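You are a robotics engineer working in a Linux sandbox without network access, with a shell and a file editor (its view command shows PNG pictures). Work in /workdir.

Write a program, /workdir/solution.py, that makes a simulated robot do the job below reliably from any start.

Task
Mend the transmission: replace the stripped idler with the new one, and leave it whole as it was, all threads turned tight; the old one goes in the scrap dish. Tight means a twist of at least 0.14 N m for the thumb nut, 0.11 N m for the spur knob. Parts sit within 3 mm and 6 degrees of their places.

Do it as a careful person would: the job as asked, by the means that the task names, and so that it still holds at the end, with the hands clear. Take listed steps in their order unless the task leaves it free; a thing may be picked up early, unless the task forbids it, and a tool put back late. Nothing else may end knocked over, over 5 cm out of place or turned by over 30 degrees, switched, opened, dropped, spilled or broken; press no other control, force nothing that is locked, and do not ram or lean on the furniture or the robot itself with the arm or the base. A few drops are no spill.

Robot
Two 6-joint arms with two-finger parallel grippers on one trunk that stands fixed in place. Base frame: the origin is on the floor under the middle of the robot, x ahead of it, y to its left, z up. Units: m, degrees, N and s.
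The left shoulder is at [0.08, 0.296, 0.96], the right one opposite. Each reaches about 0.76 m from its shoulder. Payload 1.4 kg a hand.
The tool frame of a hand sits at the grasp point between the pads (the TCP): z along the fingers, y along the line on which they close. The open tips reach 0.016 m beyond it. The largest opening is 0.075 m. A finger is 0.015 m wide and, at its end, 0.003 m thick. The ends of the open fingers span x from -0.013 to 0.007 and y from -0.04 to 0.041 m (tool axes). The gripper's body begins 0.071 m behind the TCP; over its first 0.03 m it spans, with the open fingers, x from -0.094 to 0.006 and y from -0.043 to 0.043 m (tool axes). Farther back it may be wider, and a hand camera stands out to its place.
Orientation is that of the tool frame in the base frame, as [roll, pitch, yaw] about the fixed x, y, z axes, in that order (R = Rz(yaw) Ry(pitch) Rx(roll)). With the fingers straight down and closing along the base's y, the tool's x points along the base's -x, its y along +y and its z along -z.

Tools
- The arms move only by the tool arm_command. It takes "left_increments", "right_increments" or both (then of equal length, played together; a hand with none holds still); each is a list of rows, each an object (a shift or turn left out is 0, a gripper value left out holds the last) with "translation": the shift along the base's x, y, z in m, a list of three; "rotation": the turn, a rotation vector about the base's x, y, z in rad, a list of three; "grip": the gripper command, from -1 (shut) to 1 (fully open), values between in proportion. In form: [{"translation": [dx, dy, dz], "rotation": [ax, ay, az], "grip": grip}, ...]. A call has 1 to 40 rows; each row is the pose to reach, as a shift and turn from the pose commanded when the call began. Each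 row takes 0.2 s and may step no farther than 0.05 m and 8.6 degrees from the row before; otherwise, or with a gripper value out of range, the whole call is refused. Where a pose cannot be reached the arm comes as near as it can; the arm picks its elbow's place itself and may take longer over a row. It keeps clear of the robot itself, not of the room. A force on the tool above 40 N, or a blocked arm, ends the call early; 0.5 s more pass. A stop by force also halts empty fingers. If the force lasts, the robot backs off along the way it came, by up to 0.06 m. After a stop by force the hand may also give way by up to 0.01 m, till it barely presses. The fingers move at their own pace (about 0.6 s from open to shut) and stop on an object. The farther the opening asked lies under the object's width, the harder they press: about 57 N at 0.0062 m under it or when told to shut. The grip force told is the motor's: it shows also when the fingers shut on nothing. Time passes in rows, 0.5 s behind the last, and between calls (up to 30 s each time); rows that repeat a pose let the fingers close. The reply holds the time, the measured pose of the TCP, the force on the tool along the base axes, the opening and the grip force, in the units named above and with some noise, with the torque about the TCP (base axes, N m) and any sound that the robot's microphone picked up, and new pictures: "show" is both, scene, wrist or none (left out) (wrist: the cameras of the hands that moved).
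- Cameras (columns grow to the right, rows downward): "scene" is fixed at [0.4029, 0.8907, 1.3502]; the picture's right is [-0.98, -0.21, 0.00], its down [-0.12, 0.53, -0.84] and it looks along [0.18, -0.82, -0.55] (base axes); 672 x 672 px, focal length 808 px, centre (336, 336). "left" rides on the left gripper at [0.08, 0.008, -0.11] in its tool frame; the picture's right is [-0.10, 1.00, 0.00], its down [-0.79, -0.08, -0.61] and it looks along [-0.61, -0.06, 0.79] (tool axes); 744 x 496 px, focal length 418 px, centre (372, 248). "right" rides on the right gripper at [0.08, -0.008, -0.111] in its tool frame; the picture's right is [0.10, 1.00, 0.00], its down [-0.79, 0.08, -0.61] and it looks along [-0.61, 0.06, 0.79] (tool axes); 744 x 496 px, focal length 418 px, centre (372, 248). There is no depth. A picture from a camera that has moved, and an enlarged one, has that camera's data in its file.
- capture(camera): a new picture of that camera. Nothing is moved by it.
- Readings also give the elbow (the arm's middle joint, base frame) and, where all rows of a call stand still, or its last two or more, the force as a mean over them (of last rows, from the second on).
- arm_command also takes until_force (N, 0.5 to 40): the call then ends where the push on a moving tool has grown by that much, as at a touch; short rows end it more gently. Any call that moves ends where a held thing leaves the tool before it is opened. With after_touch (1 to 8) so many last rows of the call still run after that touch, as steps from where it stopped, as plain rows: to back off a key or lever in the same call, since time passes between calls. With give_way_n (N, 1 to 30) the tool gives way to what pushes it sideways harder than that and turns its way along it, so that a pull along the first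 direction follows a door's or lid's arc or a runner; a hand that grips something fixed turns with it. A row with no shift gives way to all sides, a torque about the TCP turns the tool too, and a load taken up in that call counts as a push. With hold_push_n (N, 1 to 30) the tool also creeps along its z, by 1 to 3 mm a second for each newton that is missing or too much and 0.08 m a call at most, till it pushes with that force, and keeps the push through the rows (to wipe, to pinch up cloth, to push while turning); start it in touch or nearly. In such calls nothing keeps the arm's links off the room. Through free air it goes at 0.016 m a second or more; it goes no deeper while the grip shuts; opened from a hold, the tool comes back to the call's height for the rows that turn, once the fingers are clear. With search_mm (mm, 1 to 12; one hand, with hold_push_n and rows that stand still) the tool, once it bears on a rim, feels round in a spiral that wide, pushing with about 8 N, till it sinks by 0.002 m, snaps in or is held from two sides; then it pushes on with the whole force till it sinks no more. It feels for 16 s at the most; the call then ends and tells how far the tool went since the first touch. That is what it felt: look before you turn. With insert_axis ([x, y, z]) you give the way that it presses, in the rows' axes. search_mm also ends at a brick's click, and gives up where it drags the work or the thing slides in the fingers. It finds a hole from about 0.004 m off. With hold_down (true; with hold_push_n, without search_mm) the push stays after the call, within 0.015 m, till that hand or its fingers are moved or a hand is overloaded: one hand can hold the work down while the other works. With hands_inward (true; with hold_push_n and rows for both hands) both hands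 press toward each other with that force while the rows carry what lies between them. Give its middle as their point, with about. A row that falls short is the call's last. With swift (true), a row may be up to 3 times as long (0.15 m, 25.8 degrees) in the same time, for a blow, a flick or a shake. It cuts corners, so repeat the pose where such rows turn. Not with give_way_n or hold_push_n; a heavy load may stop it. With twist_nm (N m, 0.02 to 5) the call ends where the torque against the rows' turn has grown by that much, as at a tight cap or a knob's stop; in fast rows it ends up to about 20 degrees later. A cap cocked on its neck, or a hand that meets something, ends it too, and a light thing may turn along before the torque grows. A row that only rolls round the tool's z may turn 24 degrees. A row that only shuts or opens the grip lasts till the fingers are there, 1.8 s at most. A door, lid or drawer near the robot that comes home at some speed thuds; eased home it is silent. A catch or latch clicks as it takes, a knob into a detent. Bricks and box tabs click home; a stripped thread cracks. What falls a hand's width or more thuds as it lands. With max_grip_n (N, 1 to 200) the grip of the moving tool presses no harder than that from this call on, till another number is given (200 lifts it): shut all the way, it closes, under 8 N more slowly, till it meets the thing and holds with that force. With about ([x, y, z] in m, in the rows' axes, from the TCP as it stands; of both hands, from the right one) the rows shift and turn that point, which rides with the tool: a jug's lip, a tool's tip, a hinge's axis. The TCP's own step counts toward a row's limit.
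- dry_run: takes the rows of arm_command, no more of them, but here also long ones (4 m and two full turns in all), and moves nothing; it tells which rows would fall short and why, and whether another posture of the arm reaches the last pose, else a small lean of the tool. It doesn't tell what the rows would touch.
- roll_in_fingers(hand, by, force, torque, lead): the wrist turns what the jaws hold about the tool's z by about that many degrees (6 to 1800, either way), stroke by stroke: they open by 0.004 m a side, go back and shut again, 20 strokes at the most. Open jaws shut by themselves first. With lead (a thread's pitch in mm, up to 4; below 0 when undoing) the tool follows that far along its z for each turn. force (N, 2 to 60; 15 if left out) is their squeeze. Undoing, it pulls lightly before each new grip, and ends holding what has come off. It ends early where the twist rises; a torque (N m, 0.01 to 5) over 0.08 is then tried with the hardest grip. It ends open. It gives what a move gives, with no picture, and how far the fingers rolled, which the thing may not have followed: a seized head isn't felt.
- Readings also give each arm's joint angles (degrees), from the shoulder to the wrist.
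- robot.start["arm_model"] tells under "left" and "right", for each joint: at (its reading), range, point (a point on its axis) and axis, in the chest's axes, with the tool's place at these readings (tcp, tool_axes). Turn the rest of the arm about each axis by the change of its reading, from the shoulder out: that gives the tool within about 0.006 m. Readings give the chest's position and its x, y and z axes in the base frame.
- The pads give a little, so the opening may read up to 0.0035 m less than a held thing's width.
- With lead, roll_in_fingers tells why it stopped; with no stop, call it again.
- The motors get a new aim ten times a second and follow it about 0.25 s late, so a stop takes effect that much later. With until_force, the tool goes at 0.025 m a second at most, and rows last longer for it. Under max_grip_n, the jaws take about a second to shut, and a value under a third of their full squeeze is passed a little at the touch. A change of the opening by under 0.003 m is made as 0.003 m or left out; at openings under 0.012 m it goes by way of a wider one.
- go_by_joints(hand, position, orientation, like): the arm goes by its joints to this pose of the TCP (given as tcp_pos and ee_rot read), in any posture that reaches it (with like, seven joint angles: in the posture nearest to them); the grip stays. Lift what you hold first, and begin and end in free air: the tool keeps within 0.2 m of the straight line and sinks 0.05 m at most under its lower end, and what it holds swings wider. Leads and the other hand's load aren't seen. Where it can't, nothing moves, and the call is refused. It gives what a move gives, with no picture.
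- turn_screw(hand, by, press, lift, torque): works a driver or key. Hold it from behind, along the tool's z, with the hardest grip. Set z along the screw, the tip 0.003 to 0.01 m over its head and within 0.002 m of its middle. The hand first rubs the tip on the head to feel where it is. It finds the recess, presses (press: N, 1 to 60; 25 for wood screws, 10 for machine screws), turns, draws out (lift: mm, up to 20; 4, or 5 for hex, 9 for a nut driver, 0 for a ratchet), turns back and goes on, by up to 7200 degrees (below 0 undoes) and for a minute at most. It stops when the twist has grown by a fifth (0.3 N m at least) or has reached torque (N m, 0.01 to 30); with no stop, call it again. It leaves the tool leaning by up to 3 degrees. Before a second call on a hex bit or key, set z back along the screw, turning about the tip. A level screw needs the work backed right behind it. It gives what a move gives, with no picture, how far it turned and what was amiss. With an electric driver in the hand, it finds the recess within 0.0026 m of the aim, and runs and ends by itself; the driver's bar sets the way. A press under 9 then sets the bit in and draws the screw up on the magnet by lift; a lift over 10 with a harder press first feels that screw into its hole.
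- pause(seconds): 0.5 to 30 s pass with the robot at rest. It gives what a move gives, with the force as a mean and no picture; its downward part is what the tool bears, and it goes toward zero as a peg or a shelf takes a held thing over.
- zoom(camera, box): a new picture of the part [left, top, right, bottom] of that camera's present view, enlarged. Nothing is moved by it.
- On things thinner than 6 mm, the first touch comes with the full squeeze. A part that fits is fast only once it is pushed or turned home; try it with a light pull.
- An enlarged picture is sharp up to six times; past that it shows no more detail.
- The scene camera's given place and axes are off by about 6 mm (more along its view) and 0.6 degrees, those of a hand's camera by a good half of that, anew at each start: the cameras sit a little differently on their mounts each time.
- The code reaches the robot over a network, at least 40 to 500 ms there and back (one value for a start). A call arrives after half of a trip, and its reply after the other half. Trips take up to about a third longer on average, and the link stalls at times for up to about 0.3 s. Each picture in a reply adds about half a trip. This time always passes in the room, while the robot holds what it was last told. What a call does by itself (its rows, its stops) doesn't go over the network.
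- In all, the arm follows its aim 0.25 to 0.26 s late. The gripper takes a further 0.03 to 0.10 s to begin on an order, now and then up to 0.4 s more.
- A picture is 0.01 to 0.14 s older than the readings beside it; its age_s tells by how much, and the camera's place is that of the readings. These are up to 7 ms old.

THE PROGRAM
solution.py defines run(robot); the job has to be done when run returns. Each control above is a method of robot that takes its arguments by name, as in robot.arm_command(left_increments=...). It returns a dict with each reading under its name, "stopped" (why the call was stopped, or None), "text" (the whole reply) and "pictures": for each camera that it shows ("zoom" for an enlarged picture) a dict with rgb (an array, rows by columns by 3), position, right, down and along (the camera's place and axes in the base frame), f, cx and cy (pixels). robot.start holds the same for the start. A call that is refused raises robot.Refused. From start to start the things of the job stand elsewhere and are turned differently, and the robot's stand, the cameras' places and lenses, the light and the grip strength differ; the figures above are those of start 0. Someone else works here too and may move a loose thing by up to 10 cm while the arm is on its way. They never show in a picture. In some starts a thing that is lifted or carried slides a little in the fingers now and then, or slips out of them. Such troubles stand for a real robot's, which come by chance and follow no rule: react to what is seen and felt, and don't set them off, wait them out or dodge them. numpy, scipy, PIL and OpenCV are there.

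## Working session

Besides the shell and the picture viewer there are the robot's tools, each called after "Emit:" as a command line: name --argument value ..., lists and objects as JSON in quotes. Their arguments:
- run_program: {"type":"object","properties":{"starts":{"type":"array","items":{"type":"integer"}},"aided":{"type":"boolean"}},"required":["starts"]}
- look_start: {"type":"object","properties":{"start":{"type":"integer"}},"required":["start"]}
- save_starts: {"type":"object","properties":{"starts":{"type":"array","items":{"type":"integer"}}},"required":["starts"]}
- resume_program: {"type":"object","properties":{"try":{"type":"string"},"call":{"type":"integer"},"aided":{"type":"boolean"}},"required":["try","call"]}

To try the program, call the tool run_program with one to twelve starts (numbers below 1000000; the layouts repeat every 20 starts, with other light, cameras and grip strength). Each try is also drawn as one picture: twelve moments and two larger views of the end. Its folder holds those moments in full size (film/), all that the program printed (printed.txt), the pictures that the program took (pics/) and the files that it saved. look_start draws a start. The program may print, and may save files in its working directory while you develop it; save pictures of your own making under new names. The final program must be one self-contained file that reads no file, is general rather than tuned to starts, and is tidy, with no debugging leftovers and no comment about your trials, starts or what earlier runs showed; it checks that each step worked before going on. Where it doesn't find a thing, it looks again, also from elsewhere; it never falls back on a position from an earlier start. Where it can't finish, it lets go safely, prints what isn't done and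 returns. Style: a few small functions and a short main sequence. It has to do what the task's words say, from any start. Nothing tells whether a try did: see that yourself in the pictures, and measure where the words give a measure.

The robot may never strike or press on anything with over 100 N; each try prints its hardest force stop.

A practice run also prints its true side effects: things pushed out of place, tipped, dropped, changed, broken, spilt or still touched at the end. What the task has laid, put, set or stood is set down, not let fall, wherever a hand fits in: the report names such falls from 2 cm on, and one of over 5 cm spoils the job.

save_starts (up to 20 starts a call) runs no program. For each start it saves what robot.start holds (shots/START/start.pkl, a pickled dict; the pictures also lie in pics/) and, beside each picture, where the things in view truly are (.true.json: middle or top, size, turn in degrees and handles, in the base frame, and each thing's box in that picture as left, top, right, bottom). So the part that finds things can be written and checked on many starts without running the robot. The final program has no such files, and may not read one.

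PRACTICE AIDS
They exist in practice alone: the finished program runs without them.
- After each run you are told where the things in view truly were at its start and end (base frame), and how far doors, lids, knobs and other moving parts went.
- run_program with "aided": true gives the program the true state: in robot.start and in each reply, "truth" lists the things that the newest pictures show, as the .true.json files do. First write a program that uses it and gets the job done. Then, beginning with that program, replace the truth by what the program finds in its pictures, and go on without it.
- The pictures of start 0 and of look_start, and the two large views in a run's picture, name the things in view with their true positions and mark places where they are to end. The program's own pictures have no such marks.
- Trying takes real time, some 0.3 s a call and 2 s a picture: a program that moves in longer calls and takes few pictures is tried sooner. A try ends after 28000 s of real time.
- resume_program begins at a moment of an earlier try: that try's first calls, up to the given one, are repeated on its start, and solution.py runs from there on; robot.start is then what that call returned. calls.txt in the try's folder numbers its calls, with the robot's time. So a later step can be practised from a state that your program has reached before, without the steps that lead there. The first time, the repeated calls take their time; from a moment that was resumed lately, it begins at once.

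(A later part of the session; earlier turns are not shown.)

```bash
cd /workdir; sed -n 1,420p dev/job.py
```

```text
# ---------------------------------------------------------------- the bench: getting about and finding things

CARRY = 0.105  # the pads' height at which a held part clears the gearbox
LEANS = (20, 25, 15, 30, 10, 35)
CELL = 5 * MM
GRID = np.stack(np.meshgrid(np.arange(-0.3, 0.2, CELL), np.arange(-0.4, 0.4, CELL), [0.], indexing='ij'), -1)[:, :, 0]
STATIONS = np.array([(x, y, TABLE) for x in (0.44, 0.3, 0.58, 0.22) for y in (0.15, -0.08, 0.36, -0.3)])  # base frame
AROUND = np.vstack([np.eye(3), -np.eye(3)])
SIGHT_LINE = np.array([0, -0.28, 1])  # the camera's ray through the part of its picture that the fingers leave free


class Bench:
    def __init__(self, robot):
        self.left, self.right = self.arms = Arm(robot, 'left'), Arm(robot, 'right')
        self.active = self.right
        self.parts, self.dish = make_parts(), Dish('scrap dish')
        self.bare = np.zeros(GRID.shape[:2], bool)

    def gearbox(self):
        return BASE + [solid for part in self.parts if part.fitted for solid in part.placed()]

    def loose(self, *but):
        apart = (*but, self.left.part, self.right.part)
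        return [thing for thing in (*self.parts, self.dish)
                if thing.place is not None and not thing.fitted and thing not in apart]

    def solids(self, *but):
        return self.gearbox() + [solid for thing in self.loose(*but) for solid in thing.placed()]

    def holder(self, part):
        return next((arm for arm in self.arms if arm.part is part), None)


def raised(hand, height=CARRY):
    return shifted(hand, Z * max(0, height - apply(hand, GRASP)[2]))


def can_work(arm, hand):
    return arm.reaches(hand) and arm.reaches(raised(hand), bend=28)


def can_just_work(arm, hand):
    """Whether the robot itself finds a pose in reach, with some play, and the camera is ahead of the trunk there."""
    sides = (shifted(hand, np.array([side, 0, -1]) * (5 * MM + arm.caution)) for side in (-1, 1))
    return (arm.box @ hand @ arm.lens)[0, 3] > TRUNK and arm.could_run(raised(arm.aim), raised(hand), *sides)


def travel(arm, target, *first):
    """Goes to a pose at the height for carrying, turning the wrist the way that it has room for."""
    start, end = raised(arm.aim), raised(target)
    half = (spin_of(end) - spin_of(start)) / 2
    near, far = turned(start, start[:3, 3], half), turned(end, end[:3, 3], -half)
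    arm.go(start, *first, moved(near, gap(near, far) / 2), end, target)


def rest(arm):
    travel(arm, inv(arm.box) @ hand_at(np.array([0.29, 0.45 if arm.side == 'left' else -0.45, TABLE + 0.2]), 0, 12))


def use(bench, arm):
    """Takes the other arm out of the way."""
    if bench.active is not arm:
        rest(bench.active)
        bench.active = arm
    return arm


def easy_yaws(arm, point, yaws=None):
    """Yaws for the hand at a point, the easiest for the arm first."""
    way = point - apply(inv(arm.box), arm.points[0])
    bearing = np.degrees(np.arctan2(way[1], way[0]))
    return sorted((yaw for yaw in yaws or range(-120, 121, 15) if abs(yaw - bearing) < 115),
                  key=lambda yaw: abs(yaw - 0.7 * bearing))


def viewpoint(arm, point, distance):
    """A pose from which the arm's camera sees a point of the table, or None."""
    for leans, yaw in product(((12, 20, 30, 3), (-12, -25)), easy_yaws(arm, point)[:9]):
        for lean in leans:
            hand = hand_at(np.zeros(3), yaw, lean)
            hand = shifted(hand, point - apply(hand @ arm.lens, distance * SIGHT_LINE / norm(SIGHT_LINE)))
            if apply(hand, GRASP)[2] >= CARRY and arm.reaches(hand):
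                return hand
    return None


def hide(picture, points):
    picture.hide(apply(inv(picture.pose), points))


def hide_lookalikes(bench, picture, thing):
    for other in (*bench.parts, bench.dish):
        if other is not thing and other.colour == thing.colour and other.place is not None:
            hide(picture, apply(other.place, other.corners))


def sight(bench, arm):
    """Takes a picture. Where it shows the gearbox, the arm learns from it where its hand truly is."""
    picture = arm.look()
    if arm.part:
        margin = AROUND * (18 if arm.part.dropped else 6) * MM
        hide(picture, apply(arm.load, [corner + side for corner in arm.part.corners for side in margin]))
    if picture.shows(picture.project(apply(inv(picture.pose), BASE[2].corners()))).mean() > 0.2:
        spread, search = ((0.02, 0.06), 0.12) if arm.lessons < 2 else ((4 * MM, 0.015), 8 * MM)
        seen, share = locate(picture, bench.gearbox(), [np.eye(4)], spread, search)
        if share > 0.6:
            arm.learn(seen)
            picture.pose = arm.tool @ arm.lens
    return picture


def clearance(things):
    """How far each point of the grid lies from these things."""
    return np.min([np.ones(GRID.shape[:2]), *(norm(GRID - t.place[:3, 3], axis=-1) - t.radius for t in things)], axis=0)


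def scan(bench, arm):
    """Takes a picture and notes where it shows bare table. A part that lies there for now takes nothing from that."""
    picture = sight(bench, arm)
    pixels = picture.project(apply(inv(picture.pose), GRID))
    steep = norm((GRID - picture.pose[:3, 3])[..., :2], axis=-1) < 1.8 * picture.pose[2, 3]
    wood = cv2.medianBlur((picture.colours() == WOOD).astype(np.uint8), 5)
    bare = (picture.sample(wood, pixels) > 0) | bench.bare & (clearance(bench.loose(bench.dish)) < 0.015)
    bench.bare = np.where(picture.shows(pixels) & steep, bare, bench.bare)
    return picture


def scan_at(bench, arm, point, distance):
    """Goes to scan a point of the table, if the arm can."""
    view = viewpoint(arm, np.array(point), distance)
    if view is None:
        return None
    travel(use(bench, arm), view)
    return scan(bench, arm)


def find_gearbox(bench):
    arm, spur = use(bench, bench.left), bench.parts[1]
    for station in STATIONS:
        view = viewpoint(arm, apply(inv(arm.box), station), 0.36)
        if view is None:
            continue
        travel(arm, view)
        picture = arm.look()
        for point in blobs(picture, spur.colour, spur.seat[2, 3], spur.radius, on_wood=False):
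            guesses = [pose(point) @ spin(yaw) @ pose(-spur.seat[:3, 3] * (1, 1, 0)) for yaw in range(0, 360, 15)]
            seen, share = locate(picture, bench.gearbox(), guesses, (0.01, 0.05), 0.015)
            if share > 0.7:
                level = levelled(seen)
                arm.box, arm.aim = arm.box @ level, inv(level) @ arm.aim
                arm.learn(inv(level) @ seen)
                return
    raise Mishap('the gearbox was not found')


def survey(bench):
    """Has both arms look at the gearbox and at the table about it from several sides."""
    left, right = bench.arms
    for point in ((-0.02, 0.16, 0), (-0.08, 0.03, 0)):
        scan_at(bench, left, point, 0.33)
    for point, yaw in (((-0.05, 0, 0.11), -20), ((0, 0.03, 0.11), -70)):
        for hand in [hand for lean in LEANS if left.reaches(hand := hand_at(np.array(point), yaw, lean))][:1]:
            travel(use(bench, left), hand)
            scan(bench, left)
    right.box, right.doubt[6:, 6:] = left.box, left.doubt[6:, 6:]
    right.aim = right.tool
    for distance in (0.5, 0.42, 0.34, 0.26):
        scan_at(bench, right, (0, -0.04, 0), distance)


def spins(place, period, step):
    """Guesses at the turn of a thing that is the same again after its period."""
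    return [place @ spin(angle) for angle in np.arange(-period / 2, period / 2 - 0.1, step)] if period else [place]


def inspect(arm, part, guess, spread, search, ground=WOOD, hidden=()):
    """The pose of a part from an enlarged picture, or None."""
    picture = arm.look(apply(guess, 0.7 * part.height * Z), part.radius + search + 4 * MM)
    for solid in hidden:
        hide(picture, solid.corners())
    pitch = part.teeth and 360 / part.teeth
    place, share = locate(picture, part.detail, spins(guess, pitch, pitch / 6), spread, search, ground)
    if share < part.likeness:
        return None
    if isinstance(part, Spur):
        bore = locate(picture, HEXAGON, spins(place, 60, 10), (0.2 * MM, 0.03), 0.3 * MM)[0]
        place = place @ spin(spin_of(inv(place) @ bore))
    return place


def spot(bench, arm, picture, thing):
    """Notes where the picture shows a loose thing, and tells whether it does."""
    hide(picture, BASE[0].corners())
    hide(picture, np.vstack([solid.corners() for solid in bench.gearbox()[2:]]))
    hide_lookalikes(bench, picture, thing)
    turns = [spin(angle) for angle in (range(-90, 90, 12) if thing.oblong else [0])]
    before = spin(0 if thing.place is None else spin_of(thing.place))
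    fits = [locate(picture, thing.solids, [pose(point) @ before @ more for more in turns], (6 * MM, 0.04),
                   0.6 * thing.radius) for point in blobs(picture, thing.colour, 0.7 * thing.height, thing.radius)]
    for place, share in sorted(fits, key=lambda found: -found[1]):
        if share > 0.55 and (thing.oblong or inspect(arm, thing, place, (6 * MM, 0.04), 4 * MM) is not None):
            top = picture.project(apply(inv(picture.pose) @ place, thing.height * Z))
            thing.place = pose(picture.at_height(top, thing.height) * (1, 1, 0)) @ spin(spin_of(place))
            return True
    return False


def tour(bench, start):
    """A point of the table and then all stations, the nearest to it first."""
    stations = [apply(inv(bench.left.box), station) * (1, 1, 0) for station in STATIONS]
    return sorted([start, *stations], key=lambda point: norm(point - start))


def search(bench, thing, spot=spot):
    """Looks for a loose thing where it was last, then from station to station."""
    last = np.array([-0.05, -0.15, 0]) if thing.place is None else thing.place[:3, 3] * (1, 1, 0)
    for point in tour(bench, last):
        for arm in sorted(bench.arms, key=lambda arm: arm is not bench.active):
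            picture = scan_at(bench, arm, point, 0.33)
            if picture and spot(bench, arm, picture, thing):
                say('found', thing.name, thing.place[:3, 3] * 1e3, spin_of(thing.place), tilt_of(thing.place), err(bench, thing))  # dev
                return
            if picture:
                break
    thing.dropped = True
    raise Mishap(f'the {thing.name} was not found')


# ---------------------------------------------------------------- choosing how to hold

def is_clear(arm, hand, opening, solids):
    """Whether the open hand and its camera's view of the pads stay clear of some solids."""
    outline = np.vstack([finger_edges(opening)[::4, :3], BODY, CAMERA, np.linspace(GRASP, arm.lens[:3, 3], 30)[4:]])
    return not any(solid.covers(apply(hand, outline), 5 * MM) for solid in solids)


def stances(bench, ways, part, point, yaws=None, test=can_work, but=None):
    """Yields for each way (arm, lean) that has one a pose in which it holds the part with its foot on the point."""
    solids = bench.solids(part, but)
    for arm, lean in ways:
        for yaw in yaws or easy_yaws(arm, point)[:11]:
            hand = hand_at(point + part.grasp, yaw, lean)
            if is_clear(arm, hand, part.opening, solids) and test(arm, hand):
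                yield arm, lean, hand
                break


def best_stances(bench, takers, *where, **more):
    """Easy stances, those of the takers first; failing these, one at the edge of an arm's reach."""
    easy = [(arm, lean) for lean in (*LEANS, 40) for arm in bench.arms if (arm, lean) not in takers]
    edge = [(arm, lean) for lean in (0, -15, -30, 40, 10, 30, 45) for arm in bench.arms]
    return (list(stances(bench, takers + easy, *where, **more))
            or list(islice(stances(bench, edge, *where, test=can_just_work, **more), 1)))


def grip_yaws(part):
    """The yaws from which a part with flats can be gripped, first the one that keeps its turn. Else None."""
    if part.period < 60:
        return None
    steps = sorted(range(-120, 121, part.period) if part.period < 360 else [0], key=abs)
    return [(spin_of(part.place) + part.yaws[0] + step + 180) % 360 - 180 for step in steps]


def seat_yaws(arm, lean, part):
    return [yaw for yaw in part.yaws if can_work(arm, hand_at(apply(part.seat, part.grasp), yaw, lean))]


def fitters(bench, part):
    """The ways (arm, lean) to work on the part at its seat, the best first."""
    counts = {lean: min(len(seat_yaws(bench.left, lean, part)), 8) for lean in LEANS}
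    if not any(counts.values()):
        raise Mishap(f'the seat of the {part.name} is out of reach')
    return [(bench.left, lean) for lean in sorted(LEANS, key=lambda lean: -counts[lean])
            if counts[lean] > 0.6 * max(counts.values())]


def room(bench):
    """How far each point of the grid lies from all that is not bare table."""
    free = cv2.distanceTransform(np.pad(bench.bare, 1).astype(np.uint8), cv2.DIST_L2, 5)[1:-1, 1:-1] * CELL
    return np.minimum(free, clearance(bench.loose()))


def parking(bench, arm, part, takers):
    """A cell of the grid where the held part has room and one of the takers can reach it, and a yaw for the hand."""
    best = (-0.1, 0.05, 0) if takers[0][0] is arm else apply(inv(arm.box), (0.33, 0, TABLE))
    backward = part.oblong and arm.held[1, 0] < 0  # then it is turned far, to be taken from its other end next
    for margin in (25 * MM, 12 * MM):
        cells = [tuple(3 * cell) for cell in np.argwhere(room(bench)[::3, ::3] > part.radius + margin)]
        for cell in sorted(cells, key=lambda cell: norm(GRID[cell] - best)):
            yaws = easy_yaws(arm, GRID[cell])[::-1] if backward else None
            for *_, hand in stances(bench, [(arm, arm.lean)], part, GRID[cell], yaws):
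                if any(stances(bench, takers[:3], part, GRID[cell])):
                    return cell, spin_of(hand)
    return None, None


# ---------------------------------------------------------------- picking up and setting down

SHUT = 0.


def ease(arm):
    """Takes most of the pressure off the fingers, short of lifting them."""
    arm.go(shifted(arm.aim, 0.8 * (arm.tool - arm.aim)[2, 3] * Z))


def close_in(arm, hand, on_face=False):
    """Lowers the open fingers about a part, on a gear until their tips rest on its face."""
    above = shifted(hand, 0.013 * Z)
    arm.go(above)
    arm.settle(above, 1.3 * MM)
    arm.go(shifted(arm.aim, -0.013 * Z), speed=0.15)
    arm.settle(hand, tries=8, axes=(1, 1, 0 if on_face else 0.6))
    if on_face:
        arm.go(shifted(arm.aim, -7 * MM * Z), speed=0.1)
        ease(arm)


def grip(arm, part, place):
    """Shuts the fingers on a part that stands at this place."""
    arm.go(SHUT, max_grip_n=50)
    say('grip', part.name, arm=arm)  # dev
    if abs(arm.width - part.width) > 2.5 * MM:
        raise Mishap(f'the fingers missed the {part.name}')
    held = inv(arm.tool) @ place
    arm.part, arm.held = part, shifted(held, -Y * apply(held, part.grasp)[1])


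def check_grip(arm):
    """Looks how the part now sits in the fingers, and tells whether it was made out."""
    place = inspect(arm, arm.part, arm.load, (2 * MM, 0.05), 6 * MM, GREY)
    if place is not None:
        say('in hand', arm.part.name, gap(arm.load, place) * [1e3, 1e3, 1e3, 57.3, 57.3, 57.3], err(arm, arm.part, place))  # dev
        arm.held = inv(arm.tool) @ place
    else: say('MISHAP? not made out in hand', arm.part.name)  # dev
    return place is not None


def release(arm):
    part, arm.part = arm.part, None
    arm.go(arm.aim, arm.aim, max(part.opening, arm.width + 8 * MM))
    arm.go(shifted(arm.aim, 0.03 * Z))


def carrying(arm, place, yaw, period=0):
    """The tool's pose, at about this yaw, that has the held part at a place, but for a turn by its period."""
    angle = yaw - spin_of(place @ inv(arm.held))
    angle = (angle + 180) % 360 - 180
    return place @ spin(round(angle / period) * period if period else angle) @ inv(arm.held)


def pick(bench, part, takers):
    """Picks a part off the table. If it is no longer where it was, it is only looked for."""
    choices = best_stances(bench, takers, part, part.place[:3, 3], grip_yaws(part))
    if not choices:
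        return turn_over(bench, part)
    arm, arm.lean, hand = choices[0]
    say('pick', part.name, arm.side, arm.lean, spin_of(hand))  # dev
    travel(use(bench, arm), shifted(hand, 0.03 * Z), part.opening)
    place = inspect(arm, part, part.place, (4 * MM, 0.02), 0.012)
    if place is None:
        return search(bench, part)
    say('seen', part.name, gap(part.place, place) * [1e3, 1e3, 1e3, 57.3, 57.3, 57.3], err(arm, part, place))  # dev
    yaw = spin_of(hand) + (spin_of(inv(part.place) @ place) if grip_yaws(part) else 0)
    place = levelled(place, place[2, 3])
    close_in(arm, hand_at(apply(place, part.grasp), yaw, arm.lean), part.teeth)
    grip(arm, part, place)
    arm.go(shifted(arm.aim, 0.03 * Z))


def hover(bench, arm, place, yaw):
    """Brings the held part above a place, and gives a picture from there."""
    travel(arm, shifted(carrying(arm, place, yaw), 0.06 * Z))
    check_grip(arm)
    return scan(bench, arm)


def lower(arm, place, yaw):
    """Lowers the held part toward a place until it is borne, and tells whether that was about there."""
    arm.go(shifted(carrying(arm, place, yaw), 0.012 * Z), speed=0.4)
    heights, push = [arm.load[2, 3] - place[2, 3]], arm.push
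    while (len(heights) < 4 or heights[-4] - heights[-1] > 2.5 * MM) and heights[-1] > -0.02 and arm.push < push + 11:
        arm.go(shifted(arm.aim, -4 * MM * Z), speed=0.07)
        heights.append(arm.load[2, 3] - place[2, 3])
    ease(arm)
    say('down', arm.part.name, arm.load[:3, 3] * 1e3, np.array(heights) * 1e3, arm=arm)  # dev
    return -0.02 < heights[-1] < 0.012


def set_down(arm, place, yaw):
    if not lower(arm, place, yaw):
        raise Mishap(f'the {arm.part.name} did not come to rest where it should')
    arm.part.place = levelled(arm.load, place[2, 3])
    release(arm)


def park(bench, part, takers):
    """Sets the held part on the table, at a place that a last look shows to be bare."""
    arm = use(bench, bench.holder(part))
    for station in tour(bench, np.array([-0.1, 0.2, 0])):
        cell, yaw = parking(bench, arm, part, takers)
        if cell is None:
            scan_at(bench, arm, station, 0.33)
            continue
        hover(bench, arm, pose(GRID[cell]), yaw)
        say('park', part.name, GRID[cell] * 1e3, yaw, room(bench)[cell] * 1e3)  # dev
        if room(bench)[cell] > part.radius + 8 * MM:
            return set_down(arm, pose(GRID[cell]), yaw)
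    raise Mishap(f'no room was found for the {part.name}')


# ---------------------------------------------------------------- a part that was dropped

PERCHES = np.array([(x, y, 15 if x else 42) for x in (-32, 0, 32) for y in range(-90, 91, 36)]) * MM  # on the gearbox
ALL_LEANS = range(-30, 41, 10)
MEETING = np.array([0.5, 0, TABLE + 0.25])  # where a part passes from hand to hand, in the base frame
```

```bash
cd /workdir; sed -n 420,831p dev/job.py; cat dev/main.py
```

```text
def rests(part):
    """The ways in which a part may have come to lie, as rotations."""
    def tipped(tilts, step):
        return [turn(apply(spin(way), X * np.radians(tilt))) for way, tilt in product(range(0, 360, step), tilts)]
    if part.oblong:
        return [tip @ spin(spin_of(part.place) + yaw)[:3, :3]
                for yaw, tip in product(range(-90, 90, 18), [np.eye(3), *tipped([30], 45)])]
    return [np.eye(3), turn(X * np.pi), *tipped(part.tilts, 30)]


def rested(bench, eye, part, place):
    """The pose, near this one along the line of sight, in which the part rests on the table or the gearbox, or None."""
    def is_free(place):
        points = apply(place, [part.middle, *part.corners])
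        return points[:, 2].min() > 0 and not any(solid.covers(points, -MM) for solid in solids)
    if abs(place[2, 2]) < 0.95 and apply(place, part.middle)[2] > 0.04 and not part.oblong:
        return None  # a round part on its side would roll off from up there
    solids, ray, doubt = bench.gearbox(), apply(place, part.middle) - eye, max(0.25 * MM / part.radius, 6 * MM)
    places = [shifted(place, ray * rise / ray[2]) for rise in np.arange(-doubt, doubt, MM)]
    resting = [upper for under, upper in zip(places, places[1:]) if is_free(upper) and not is_free(under)]
    perched = part.oblong and norm(place[:2, 3]) < 0.15 and is_free(place)
    return min(resting, key=lambda other: norm(other - place), default=place if perched else None)


def make_out(bench, arm, part, guesses, least=18):
    """Yields poses near the guesses in which the part may lie, each with how much of a new picture it explains."""
    picture = arm.look(apply(guesses[0], part.middle), 8 * part.radius)
    hide_lookalikes(bench, picture, part)
    for place in guesses:
        for reach in (0.6, 0.1):
            place, share = locate(picture, part.solids, [place], (0.01, 0.3), reach * part.radius, SHINY)
        score = (share - 0.4) * len(seen_edges(picture, inv(picture.pose) @ place, part.solids, SHINY))
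        if share > 0.55 and score > least:
            yield place, score


def hints(bench, picture, part):
    """Yields points at which a dropped part may show: by its shape on the gearbox, elsewhere by its colour."""
    yield from (apply(part.seat, part.middle) + side * Y for side in ((0, -0.07, 0.07) if part.oblong else (0,)))
    for perch in [] if part.oblong else PERCHES:
        guesses = [pose(perch, rest) @ pose(-part.middle) for rest in rests(part)[:2]]
        place, share = locate(picture, part.solids, guesses, (0.01, 0.05), 0.022, SHINY)
        if share > 0.65:
            yield apply(place, part.middle)
    hide_lookalikes(bench, picture, part)
    for solid in bench.gearbox() if part.colour in (WHITE, BLACK) else []:
        hide(picture, solid.corners())
    yield from (point + 0.01 * Z for point in blobs(picture, part.colour, 0.01, part.radius, False) if point[0] < 0.1)


def spot_dropped(bench, arm, picture, part):
    """Notes where the picture shows a part, on its post or lying anyhow, and tells whether it does."""
    tint, fits = (picture.colours() == part.colour).astype(np.float32), []
    for point in hints(bench, picture, part):
        ray = (point - picture.pose[:3, 3]) / (point - picture.pose[:3, 3])[2]
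        guesses = [pose(point + rise * ray, rest) @ pose(-part.middle) for rise in (0, 0.02) for rest in rests(part)]
        for seen, score in make_out(bench, arm, part, guesses, 70 if part.oblong else 18):
            inner = picture.project(apply(inv(picture.pose) @ seen, [(part.corners + part.middle) / 2]))
            place = rested(bench, picture.pose[:3, 3], part, seen)
            if place is not None and picture.sample(tint, inner).mean() > 0.3:
                fits.append((place, score * (1 + 0.25 * place[:2, 2] @ part.place[:2, 2])))
    say('fits', *[f'{apply(f[0], part.middle) * 1e3} {tilt_of(f[0]):.0f} {f[1]:.0f};' for f in sorted(fits, key=lambda f: -f[1])[:5]])  # dev
    part.place = max(fits, key=lambda found: found[1], default=[part.place])[0]
    return bool(fits)


def is_capsized(part):
    return isinstance(part, Cover) and tilt_of(part.place) > 90


def shows_hollow(arm, cover):
    """Whether the cover is darker inside its rim than on its ears, as it is when it lies upside down."""
    def lightness(points):
        pixels = picture.project(apply(inv(picture.pose) @ cover.place, points))
        return np.median(picture.sample(picture.features[..., 0], pixels[None, picture.shows(pixels)]))
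    picture = arm.look(apply(cover.place, cover.middle), cover.radius)
    say('hollow', 100 * lightness(cover.inside) / lightness(cover.ears))  # dev
    return lightness(cover.inside) < 0.83 * lightness(cover.ears)


def body_grip(part, yaw, lean):
    """The tool's pose that has the pads on the widest of a part, however that lies."""
    return raised(hand_at(apply(part.place, part.middle), yaw, lean), 10 * MM)


def best_turn(bench, part, opening):
    """An arm, a yaw and a lean to take the part with, and the lean that then has it nearest to upright or level."""
    def badness(plan):
        yaw, lean, then = plan
        held = inv(body_grip(part, yaw, lean)) @ part.place
        askew, strain = abs(held[1, 2]) * norm(held[1, :2]), abs(lean - 20) + abs(then - 20) + abs(yaw) / 3
        return abs(tilt_of(body_grip(part, yaw, then) @ held) - 180 * is_capsized(part)) + 100 * askew + 0.1 * strain
    yaws = [(spin_of(part.place) + side) % 360 - 180 for side in (90, 270)] if part.oblong else range(-120, 121, 10)
    plans = [min(product([yaw], [lean], ALL_LEANS), key=badness) for yaw in yaws for lean in ALL_LEANS]
    solids = bench.solids(part, bench.dish)
    for slack, (yaw, lean, then), arm in product((0, 0.008, 0.025), sorted(plans, key=badness), bench.arms):
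        hand = body_grip(part, yaw, lean)
        if is_clear(arm, shifted(hand, slack * Z), opening, solids) and can_work(arm, hand):
            return arm, yaw, lean, then
    raise Mishap(f'the {part.name} is out of reach')


def cradle(arm, part, held):
    """Notes a part that sits anyhow in the fingers as held by what it would stand on. Gives its pose on that foot."""
    hand = hand_at(np.zeros(3), 0, arm.lean)
    lying = hand @ held
    foot = levelled(lying @ pose(part.middle), apply(lying, part.corners)[:, 2].min())
    arm.part, arm.held = part, inv(hand) @ foot
    return inv(foot) @ lying


def drawn_back(hand, by=0.07):
    return hand @ pose(-by * Z)


def pass_on(giver, taker, hand, place):
    """Has the taker grip, with its tool at about this pose, what the giver holds out. Gives its pose in the hand."""
    part = giver.part
    taker.go(drawn_back(hand))
    seen, share = locate(taker.look(), part.solids, [place], (6 * MM, 0.06), 0.02, SHINY)
    say('across', share, gap(place, seen) * [1e3, 1e3, 1e3, 57.3, 57.3, 57.3], err(giver, part, seen))  # dev
    if share > 0.55:
        hand, place = shifted(hand, apply(seen, part.middle) - apply(place, part.middle)), seen
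    taker.go(drawn_back(hand, 0.04))
    taker.settle(drawn_back(hand, 0.04), 2 * MM)
    taker.go(drawn_back(taker.aim, -0.04), speed=0.2)
    grip(taker, part, place)
    giver.part, held = None, taker.held
    cradle(taker, part, held)
    taker.look()  # dev
    giver.go(OPEN, drawn_back(giver.aim), speed=0.4)
    return held


def roll_over(bench, arm, held):
    """Has the other hand take the cover by its end, roll it half round and give it back. Gives its pose in the hand."""
    cover, (helper, side) = arm.part, (bench.right, 1) if arm is bench.left else (bench.left, -1)
    frame = inv(arm.box) @ pose(MEETING) @ spin(-125 * side) @ pose(rotation=turn(side * X * np.pi / 2))
    ready = {one: inv(arm.box) @ hand_at(MEETING + (-0.1, 0.2 * way, 0), -30 * way, 20)
             for one, way in zip(bench.arms, (1, -1))}
    travel(arm, ready[arm])
    try:
        travel(helper, ready[helper], OPEN)
        arm.go(frame @ hand_at(np.zeros(3), 0, arm.lean))
        place = arm.tool @ held
        end = frame @ hand_at(apply(inv(frame) @ place, cover.middle) + 0.031 * X, 180, 90)
        held = pass_on(arm, helper, end, place)
        helper.go(*(end @ spin(side * angle) for angle in range(0, 181, 30)))
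        place, arm.lean = helper.tool @ held, 20
        return pass_on(helper, arm, frame @ hand_at(apply(inv(frame) @ place, cover.grasp), 0, arm.lean), place)
    finally:
        bench.active, empty = (helper, arm) if helper.part else (arm, helper)
        empty.go(OPEN, drawn_back(empty.aim, 0.03), ready[empty], speed=0.6)
        rest(empty)
        bench.active.go(ready[bench.active], speed=0.6)


def turn_over(bench, part):
    """Takes a part that is hard to get at, and puts it where there is room, as upright as the hands can get it."""
    opening = min(part.girth + 16 * MM, OPEN)
    arm, yaw, lean, arm.lean = best_turn(bench, part, opening)
    part.dropped = True
    say('turn over', part.name, arm.side, yaw, lean, arm.lean)  # dev
    travel(use(bench, arm), shifted(body_grip(part, yaw, lean), 0.04 * Z), opening)
    found = next(make_out(bench, arm, part, [part.place]), None)
    if found is None:
        raise Mishap(f'the {part.name} does not show from close by')
    part.place = found[0]
    say('close up', apply(part.place, part.middle) * 1e3, tilt_of(part.place), found[1], err(bench, part))  # dev
    close_in(arm, shifted(body_grip(part, yaw, lean), 4 * MM * Z), on_face=True)
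    arm.go(SHUT, max_grip_n=50)
    say('body grip', arm=arm)  # dev
    held = inv(arm.tool) @ part.place
    lying = cradle(arm, part, held)
    arm.go(raised(arm.aim, CARRY + 0.025), speed=0.3)
    if is_capsized(part):
        lying = cradle(arm, part, roll_over(bench, arm, held))
    park(bench, part, fitters(bench, part))
    part.place = part.place @ lying


def rescue(bench, part):
    """Finds a dropped part, and turns it over unless it stands on its post or on the table."""
    search(bench, part, spot_dropped)
    if part.oblong and shows_hollow(bench.active, part):
        part.place = part.place @ pose(part.middle, turn(Y * np.pi)) @ pose(-part.middle)
    tilt = tilt_of(part.place)
    if tilt < 12 and norm(gap(part.seat, part.place)[:2]) < 5 * MM:
        part.place, part.fitted, part.dropped = shifted(part.seat, Z * max(above_seat(part), 2 * PLAY)), True, False
    elif tilt < 12 and part.place[2, 3] < 4 * MM:
        part.place, part.dropped = levelled(part.place), False
    elif tilt > 110 and isinstance(part, Spur):
        raise Mishap(f'the {part.name} lies upside down, and is too flat to be turned over')
    else:
        turn_over(bench, part)


# ---------------------------------------------------------------- taking off

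PITCH, THREAD = 1 * MM, 6 * MM
PLAY = 2.5 * MM  # a part that seems no higher than this above its seat is on it


def above_seat(part):
    return part.place[2, 3] - part.seat[2, 3]


def look_at_post(bench, arm, part):
    """Tells whether a fitted part shows on its post, and notes how high it sits."""
    sight(bench, arm)
    truths(part.name[-3:])  # dev
    for guess in (part.place, *(shifted(part.seat, rise * MM * Z) for rise in (0, 7, 14, 21))):
        place = inspect(arm, part, guess, (2 * MM, 0.02), 5 * MM, GREY, SHAFT if isinstance(part, Idler) else ())
        if place is not None and norm(gap(part.seat, place)[:2]) < 5 * MM:
            eye = (arm.tool @ arm.lens)[:3, 3]
            ray, post = apply(place, part.height * Z) - eye, part.seat[:3, 3] - eye
            height = ray[2] * (post[:2] @ ray[:2]) / (ray[:2] @ ray[:2]) - post[2] - part.height
            say('height', part.name, height * 1e3, (place[:3, 3] - part.seat[:3, 3]) * 1e3)  # dev
            part.place = shifted(part.seat, Z * (height if height > PLAY else 0))
            return True
    say('height: not seen', part.name)  # dev
    return False


def take_hold(bench, part, way):
    """Grips a fitted part, ready to turn it left (way 1) or right (-1). Gives the arm and the turn's end yaws."""
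    arm, lean = fitters(bench, part)[0]
    use(bench, arm).lean = lean
    yaws = seat_yaws(arm, lean, part)[::way]
    say('take hold', part.name, arm.lean, yaws)  # dev
    travel(arm, hand_at(apply(part.place, part.grasp) + 0.025 * Z, yaws[0], lean), part.opening)
    seen = look_at_post(bench, arm, part)
    close_in(arm, hand_at(apply(part.place, part.grasp), yaws[0], lean), part.teeth)
    part.fitted = seen
    grip(arm, part, part.place)
    part.fitted = True
    return arm, yaws[0], yaws[-1]


def arc(point, start, end, lean):
    return [hand_at(point, yaw, lean) for yaw in np.linspace(start, end, int(abs(end - start) / 8) + 2)[1:]]


def stroke(arm, part, first, last, **options):
    """Turns the gripped part along its thread, and tells whether twist_nm ended that."""
    stopped = arm.go(*arc(apply(part.place, part.grasp), first, last, arm.lean), **options)
    height = above_seat(part) + PITCH * (spin_of(arm.tool) - first) / 360
    part.place = shifted(part.seat, Z * np.clip(height, 0, THREAD))
    return stopped


def swing_back(arm, part, yaw):
    """Opens the fingers, turns them back about the part and grips it again."""
    point, arm.part = apply(part.place, part.grasp), None
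    arm.go(arm.aim, arm.aim, part.opening, *arc(point, spin_of(arm.aim), yaw, arm.lean))
    arm.settle(hand_at(point, yaw, arm.lean), 1.5 * MM, tries=3)
    grip(arm, part, part.place)


def comes_off(arm, part):
    """Pulls lightly on the gripped part, and tells whether it follows. If not, it is pressed back."""
    aim = arm.aim
    arm.go(shifted(aim, 8 * MM * Z), press=-6, speed=0.3)
    say('pull', (arm.load - part.place)[2, 3] * 1e3, arm=arm)  # dev
    if (arm.load - part.place)[2, 3] < 7 * MM:
        arm.go(aim, press=4, speed=0.3)
        say('back', (arm.load - part.place)[2, 3] * 1e3, arm=arm)  # dev
    return (arm.load - part.place)[2, 3] > 3 * MM


def unscrew(arm, part, first, last):
    for _ in range(int(2 * THREAD / PITCH * 360 / (last - first))):
        stroke(arm, part, first, last, press=2)
        if above_seat(part) > THREAD - 0.01 * MM and comes_off(arm, part):
            return
        swing_back(arm, part, first)
    raise Mishap(f'the {part.name} does not come off')


def take_off(bench, part):
    arm, first, last = take_hold(bench, part, 1)
    if part.twist:
        unscrew(arm, part, first, last)
    part.fitted = False
    arm.go(raised(arm.aim), speed=0.15)


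def fetch(bench, part, takers):
    """Gets the part into the hand of one of the takers (arm, lean), by way of the table if need be."""
    for _ in range(12):
        arm = bench.holder(part)
        if arm and (arm, arm.lean) in takers and not part.dropped:
            checkpoint(bench, 'holding ' + part.name)  # dev
            return use(bench, arm)
        if arm:
            park(bench, part, takers)
        elif part.fitted:
            take_off(bench, part)
        elif part.dropped:
            rescue(bench, part)
        else:
            pick(bench, part, takers)
    raise Mishap(f'the {part.name} could not be picked up')


def lay_aside(bench, part):
    takers = fitters(bench, part)
    fetch(bench, part, takers)
    park(bench, part, takers)


def scrap(bench, part):
    dish = bench.dish
    search(bench, dish)
    floor = pose(dish.place[:3, 3] + 4 * MM * Z)
    hands = {(arm, lean): hand for arm, lean, hand in best_stances(bench, [], part, floor[:3, 3], but=dish)}
    if not hands:
        raise Mishap(f'the {dish.name} is out of reach')
    arm = fetch(bench, part, list(hands))
    yaw = spin_of(hands[arm, arm.lean])
    guesses = [dish.place @ spin(angle) for angle in (0, -6, 6)]
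    place, share = locate(hover(bench, arm, floor, yaw), dish.solids, guesses, (6 * MM, 0.04), 0.02)
    say('dish', share, gap(dish.place, place)[:3] * 1e3)  # dev
    if share < 0.55:
        raise Mishap(f'the {dish.name} is no longer where it was')
    set_down(arm, shifted(floor, gap(dish.place, place)[:3]), yaw)
    if inspect(arm, part, part.place, (4 * MM, 0.02), 0.012, RED) is None:
        raise Mishap(f'the {part.name} does not show in the {dish.name}')


# ---------------------------------------------------------------- putting on

def feel_home(bench, arm, hand):
    """Lowers the held part until the tool is at this pose. Where it is borne too early, it feels about in a spiral.

    The part is turned to and fro all the while, so that friction lets it slide.
    """
    part, stuck, height = arm.part, 0, arm.tool[2, 3] - hand[2, 3]
    for k in range(36):
        turns = stuck // 2
        offset = 0.55 * MM * np.sqrt(turns) * np.array([np.cos(2.4 * turns), np.sin(2.4 * turns), 0])
        aim = moved(arm.aim, 0.6 * gap(arm.tool, shifted(hand, offset)))
        aim[2, 3] = arm.tool[2, 3] - (1 if stuck else 5) * MM
        arm.go(*(turned(aim, arm.load[:3, 3], side * part.rock) for side in (1, -1)), aim, press=5 if stuck else 0)
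        before = arm.load[:3, 3]  # dev
        if part.twist or part.teeth and stuck:
            sight(bench, arm)
        last, height = height, arm.tool[2, 3] - hand[2, 3]
        say('  feel', k, stuck, before * 1e3, arm.load[:3, 3] * 1e3, height * 1e3, arm=arm)  # dev
        if last - height < MM:
            if stuck and height < 2 * MM and norm(gap(arm.tool, hand)[:2]) < 3.5 * MM:
                arm.go(aim)
                return
            stuck += 1
    raise Mishap(f'the {part.name} does not go home')


def put_on(bench, part):
    arm = fetch(bench, part, fitters(bench, part))
    yaws = seat_yaws(arm, arm.lean, part) or part.yaws
    home = shifted(part.seat, THREAD * Z) if part.twist else part.seat

    def over(height, aside=0.):
        return carrying(arm, shifted(home, (0, aside, height - home[2, 3])), yaws[len(yaws) // 2], part.period)
    beside = [hand for side in (-1, 1) if part.oblong and arm.reaches(hand := shifted(over(0.085), side * 0.07 * X))]
    for hand in (*beside[:1], over(0.085)):  # from right above, the cover hides the gearbox
        travel(arm, hand)
        sight(bench, arm)
    if not check_grip(arm):
        park(bench, part, fitters(bench, part))
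        raise Mishap(f'the {part.name} did not sit well in the fingers')
    if isinstance(part, Idler):  # on its way down it has to pass the shaft
        arm.go(over(0.06, -2.5 * MM))
        arm.settle(over(0.06, -2.5 * MM), 1.5 * MM)
    arm.go(shifted(arm.aim, Z * (part.post + 6 * MM - arm.load[2, 3])), speed=0.15)
    sight(bench, arm)
    arm.settle(over(part.post + 4 * MM))
    checkpoint(bench, 'over ' + part.name)  # dev
    feel_home(bench, arm, over(home[2, 3]))
    part.fitted, part.place = True, home
    release(arm)
    if not look_at_post(bench, arm, part):
        part.place = shifted(home, 2 * PLAY * Z)
    if not is_on(part):
        raise Mishap(f'the {part.name} is not on its seat')


def is_on(part):
    return part.fitted and above_seat(part) < PLAY + (THREAD if part.twist else 0)


def tighten(bench, part):
    """Turns a part down its thread until it has borne its twist in two strokes running."""
    arm, first, last = take_hold(bench, part, -1)
    stops = 0
    for _ in range(int(2 * THREAD / PITCH * 360 / (first - last))):
        stops = stops + 1 if stroke(arm, part, first, last, press=3, twist_nm=part.twist) else 0
        say('stroke', stops, spin_of(arm.tool), part.place[2, 3] * 1e3, arm=arm)  # dev
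        if stops == 2:
            break
        swing_back(arm, part, first)
    release(arm)
    if stops < 2 or not look_at_post(bench, arm, part) or above_seat(part) > PLAY:
        raise Mishap(f'the {part.name} does not get tight on its seat')


def refit(bench, part):
    if not is_on(part):
        put_on(bench, part)
    if part.twist:
        tighten(bench, part)


# ---------------------------------------------------------------- the job

def recover(bench):
    """Lifts the hand clear after a mishap. A loose part that it still holds stays in it."""
    arm, part = bench.active, bench.active.part
    if part and not part.fitted and arm.is_empty():
        part.place, part.dropped, arm.part = levelled(arm.load), True, None
    if not arm.part or part.fitted:
        arm.part = None
        arm.go(np.clip(arm.width + 0.012, 0.02, OPEN))
    arm.go(raised(arm.aim), speed=0.15)
    arm.anchor()


def attempt(bench, step, *things, tries=7):
    """Runs a step, anew after each mishap, and tells whether it worked."""
    for again in range(tries):
        try:
            if again:
                recover(bench)
                checkpoint(bench, 'recovered')  # dev
            step(bench, *things)
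            return True
        except Exception as mishap:  # a refused call, or a picture that makes no sense, is a mishap too
            print(f'Trouble: {mishap}')
            if not isinstance(mishap, Mishap): import sys, traceback; traceback.print_exc(file=sys.stdout); print('Error!', repr(mishap))  # dev
            say('MISHAP', mishap, arm=bench.active)  # dev
            bench.active.look()  # dev
            bench.active.robot.capture(camera='scene')  # dev
            truths('')  # dev
    return False


def withdraw(bench):
    """Sets down what is still held, and takes the hands clear."""
    arm = bench.active
    if arm.part and not attempt(bench, park, arm.part, [(arm, arm.lean)], tries=2):
        lower(arm, levelled(arm.load), spin_of(arm.aim))
        release(arm)
    rest(arm)


def plan(bench):
    knob, spur, left_nut, right_nut, cover, old, new = bench.parts
    return [('find the gearbox', find_gearbox), ('look over the table', survey),
            *((f'find the {thing.name}', search, thing) for thing in (new, bench.dish)),
            *((f'take off the {part.name}', lay_aside, part) for part in (knob, spur, left_nut, right_nut, cover)),
            (f'scrap the {old.name}', scrap, old),
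            *((f'fit the {part.name}', refit, part) for part in (new, cover, left_nut, right_nut, spur, knob))]


def run(robot):
    bench = Bench(robot)
    steps = plan(bench)
    for done, (_, step, *things) in enumerate(steps):
        if skip(bench, done): continue  # dev
        if not attempt(bench, step, *things):
            print('Not done:', ', '.join(name for name, *_ in steps[done:]))
            print('FAILED at step', done)  # dev
            attempt(bench, recover, tries=1)
            break
    attempt(bench, withdraw)
```

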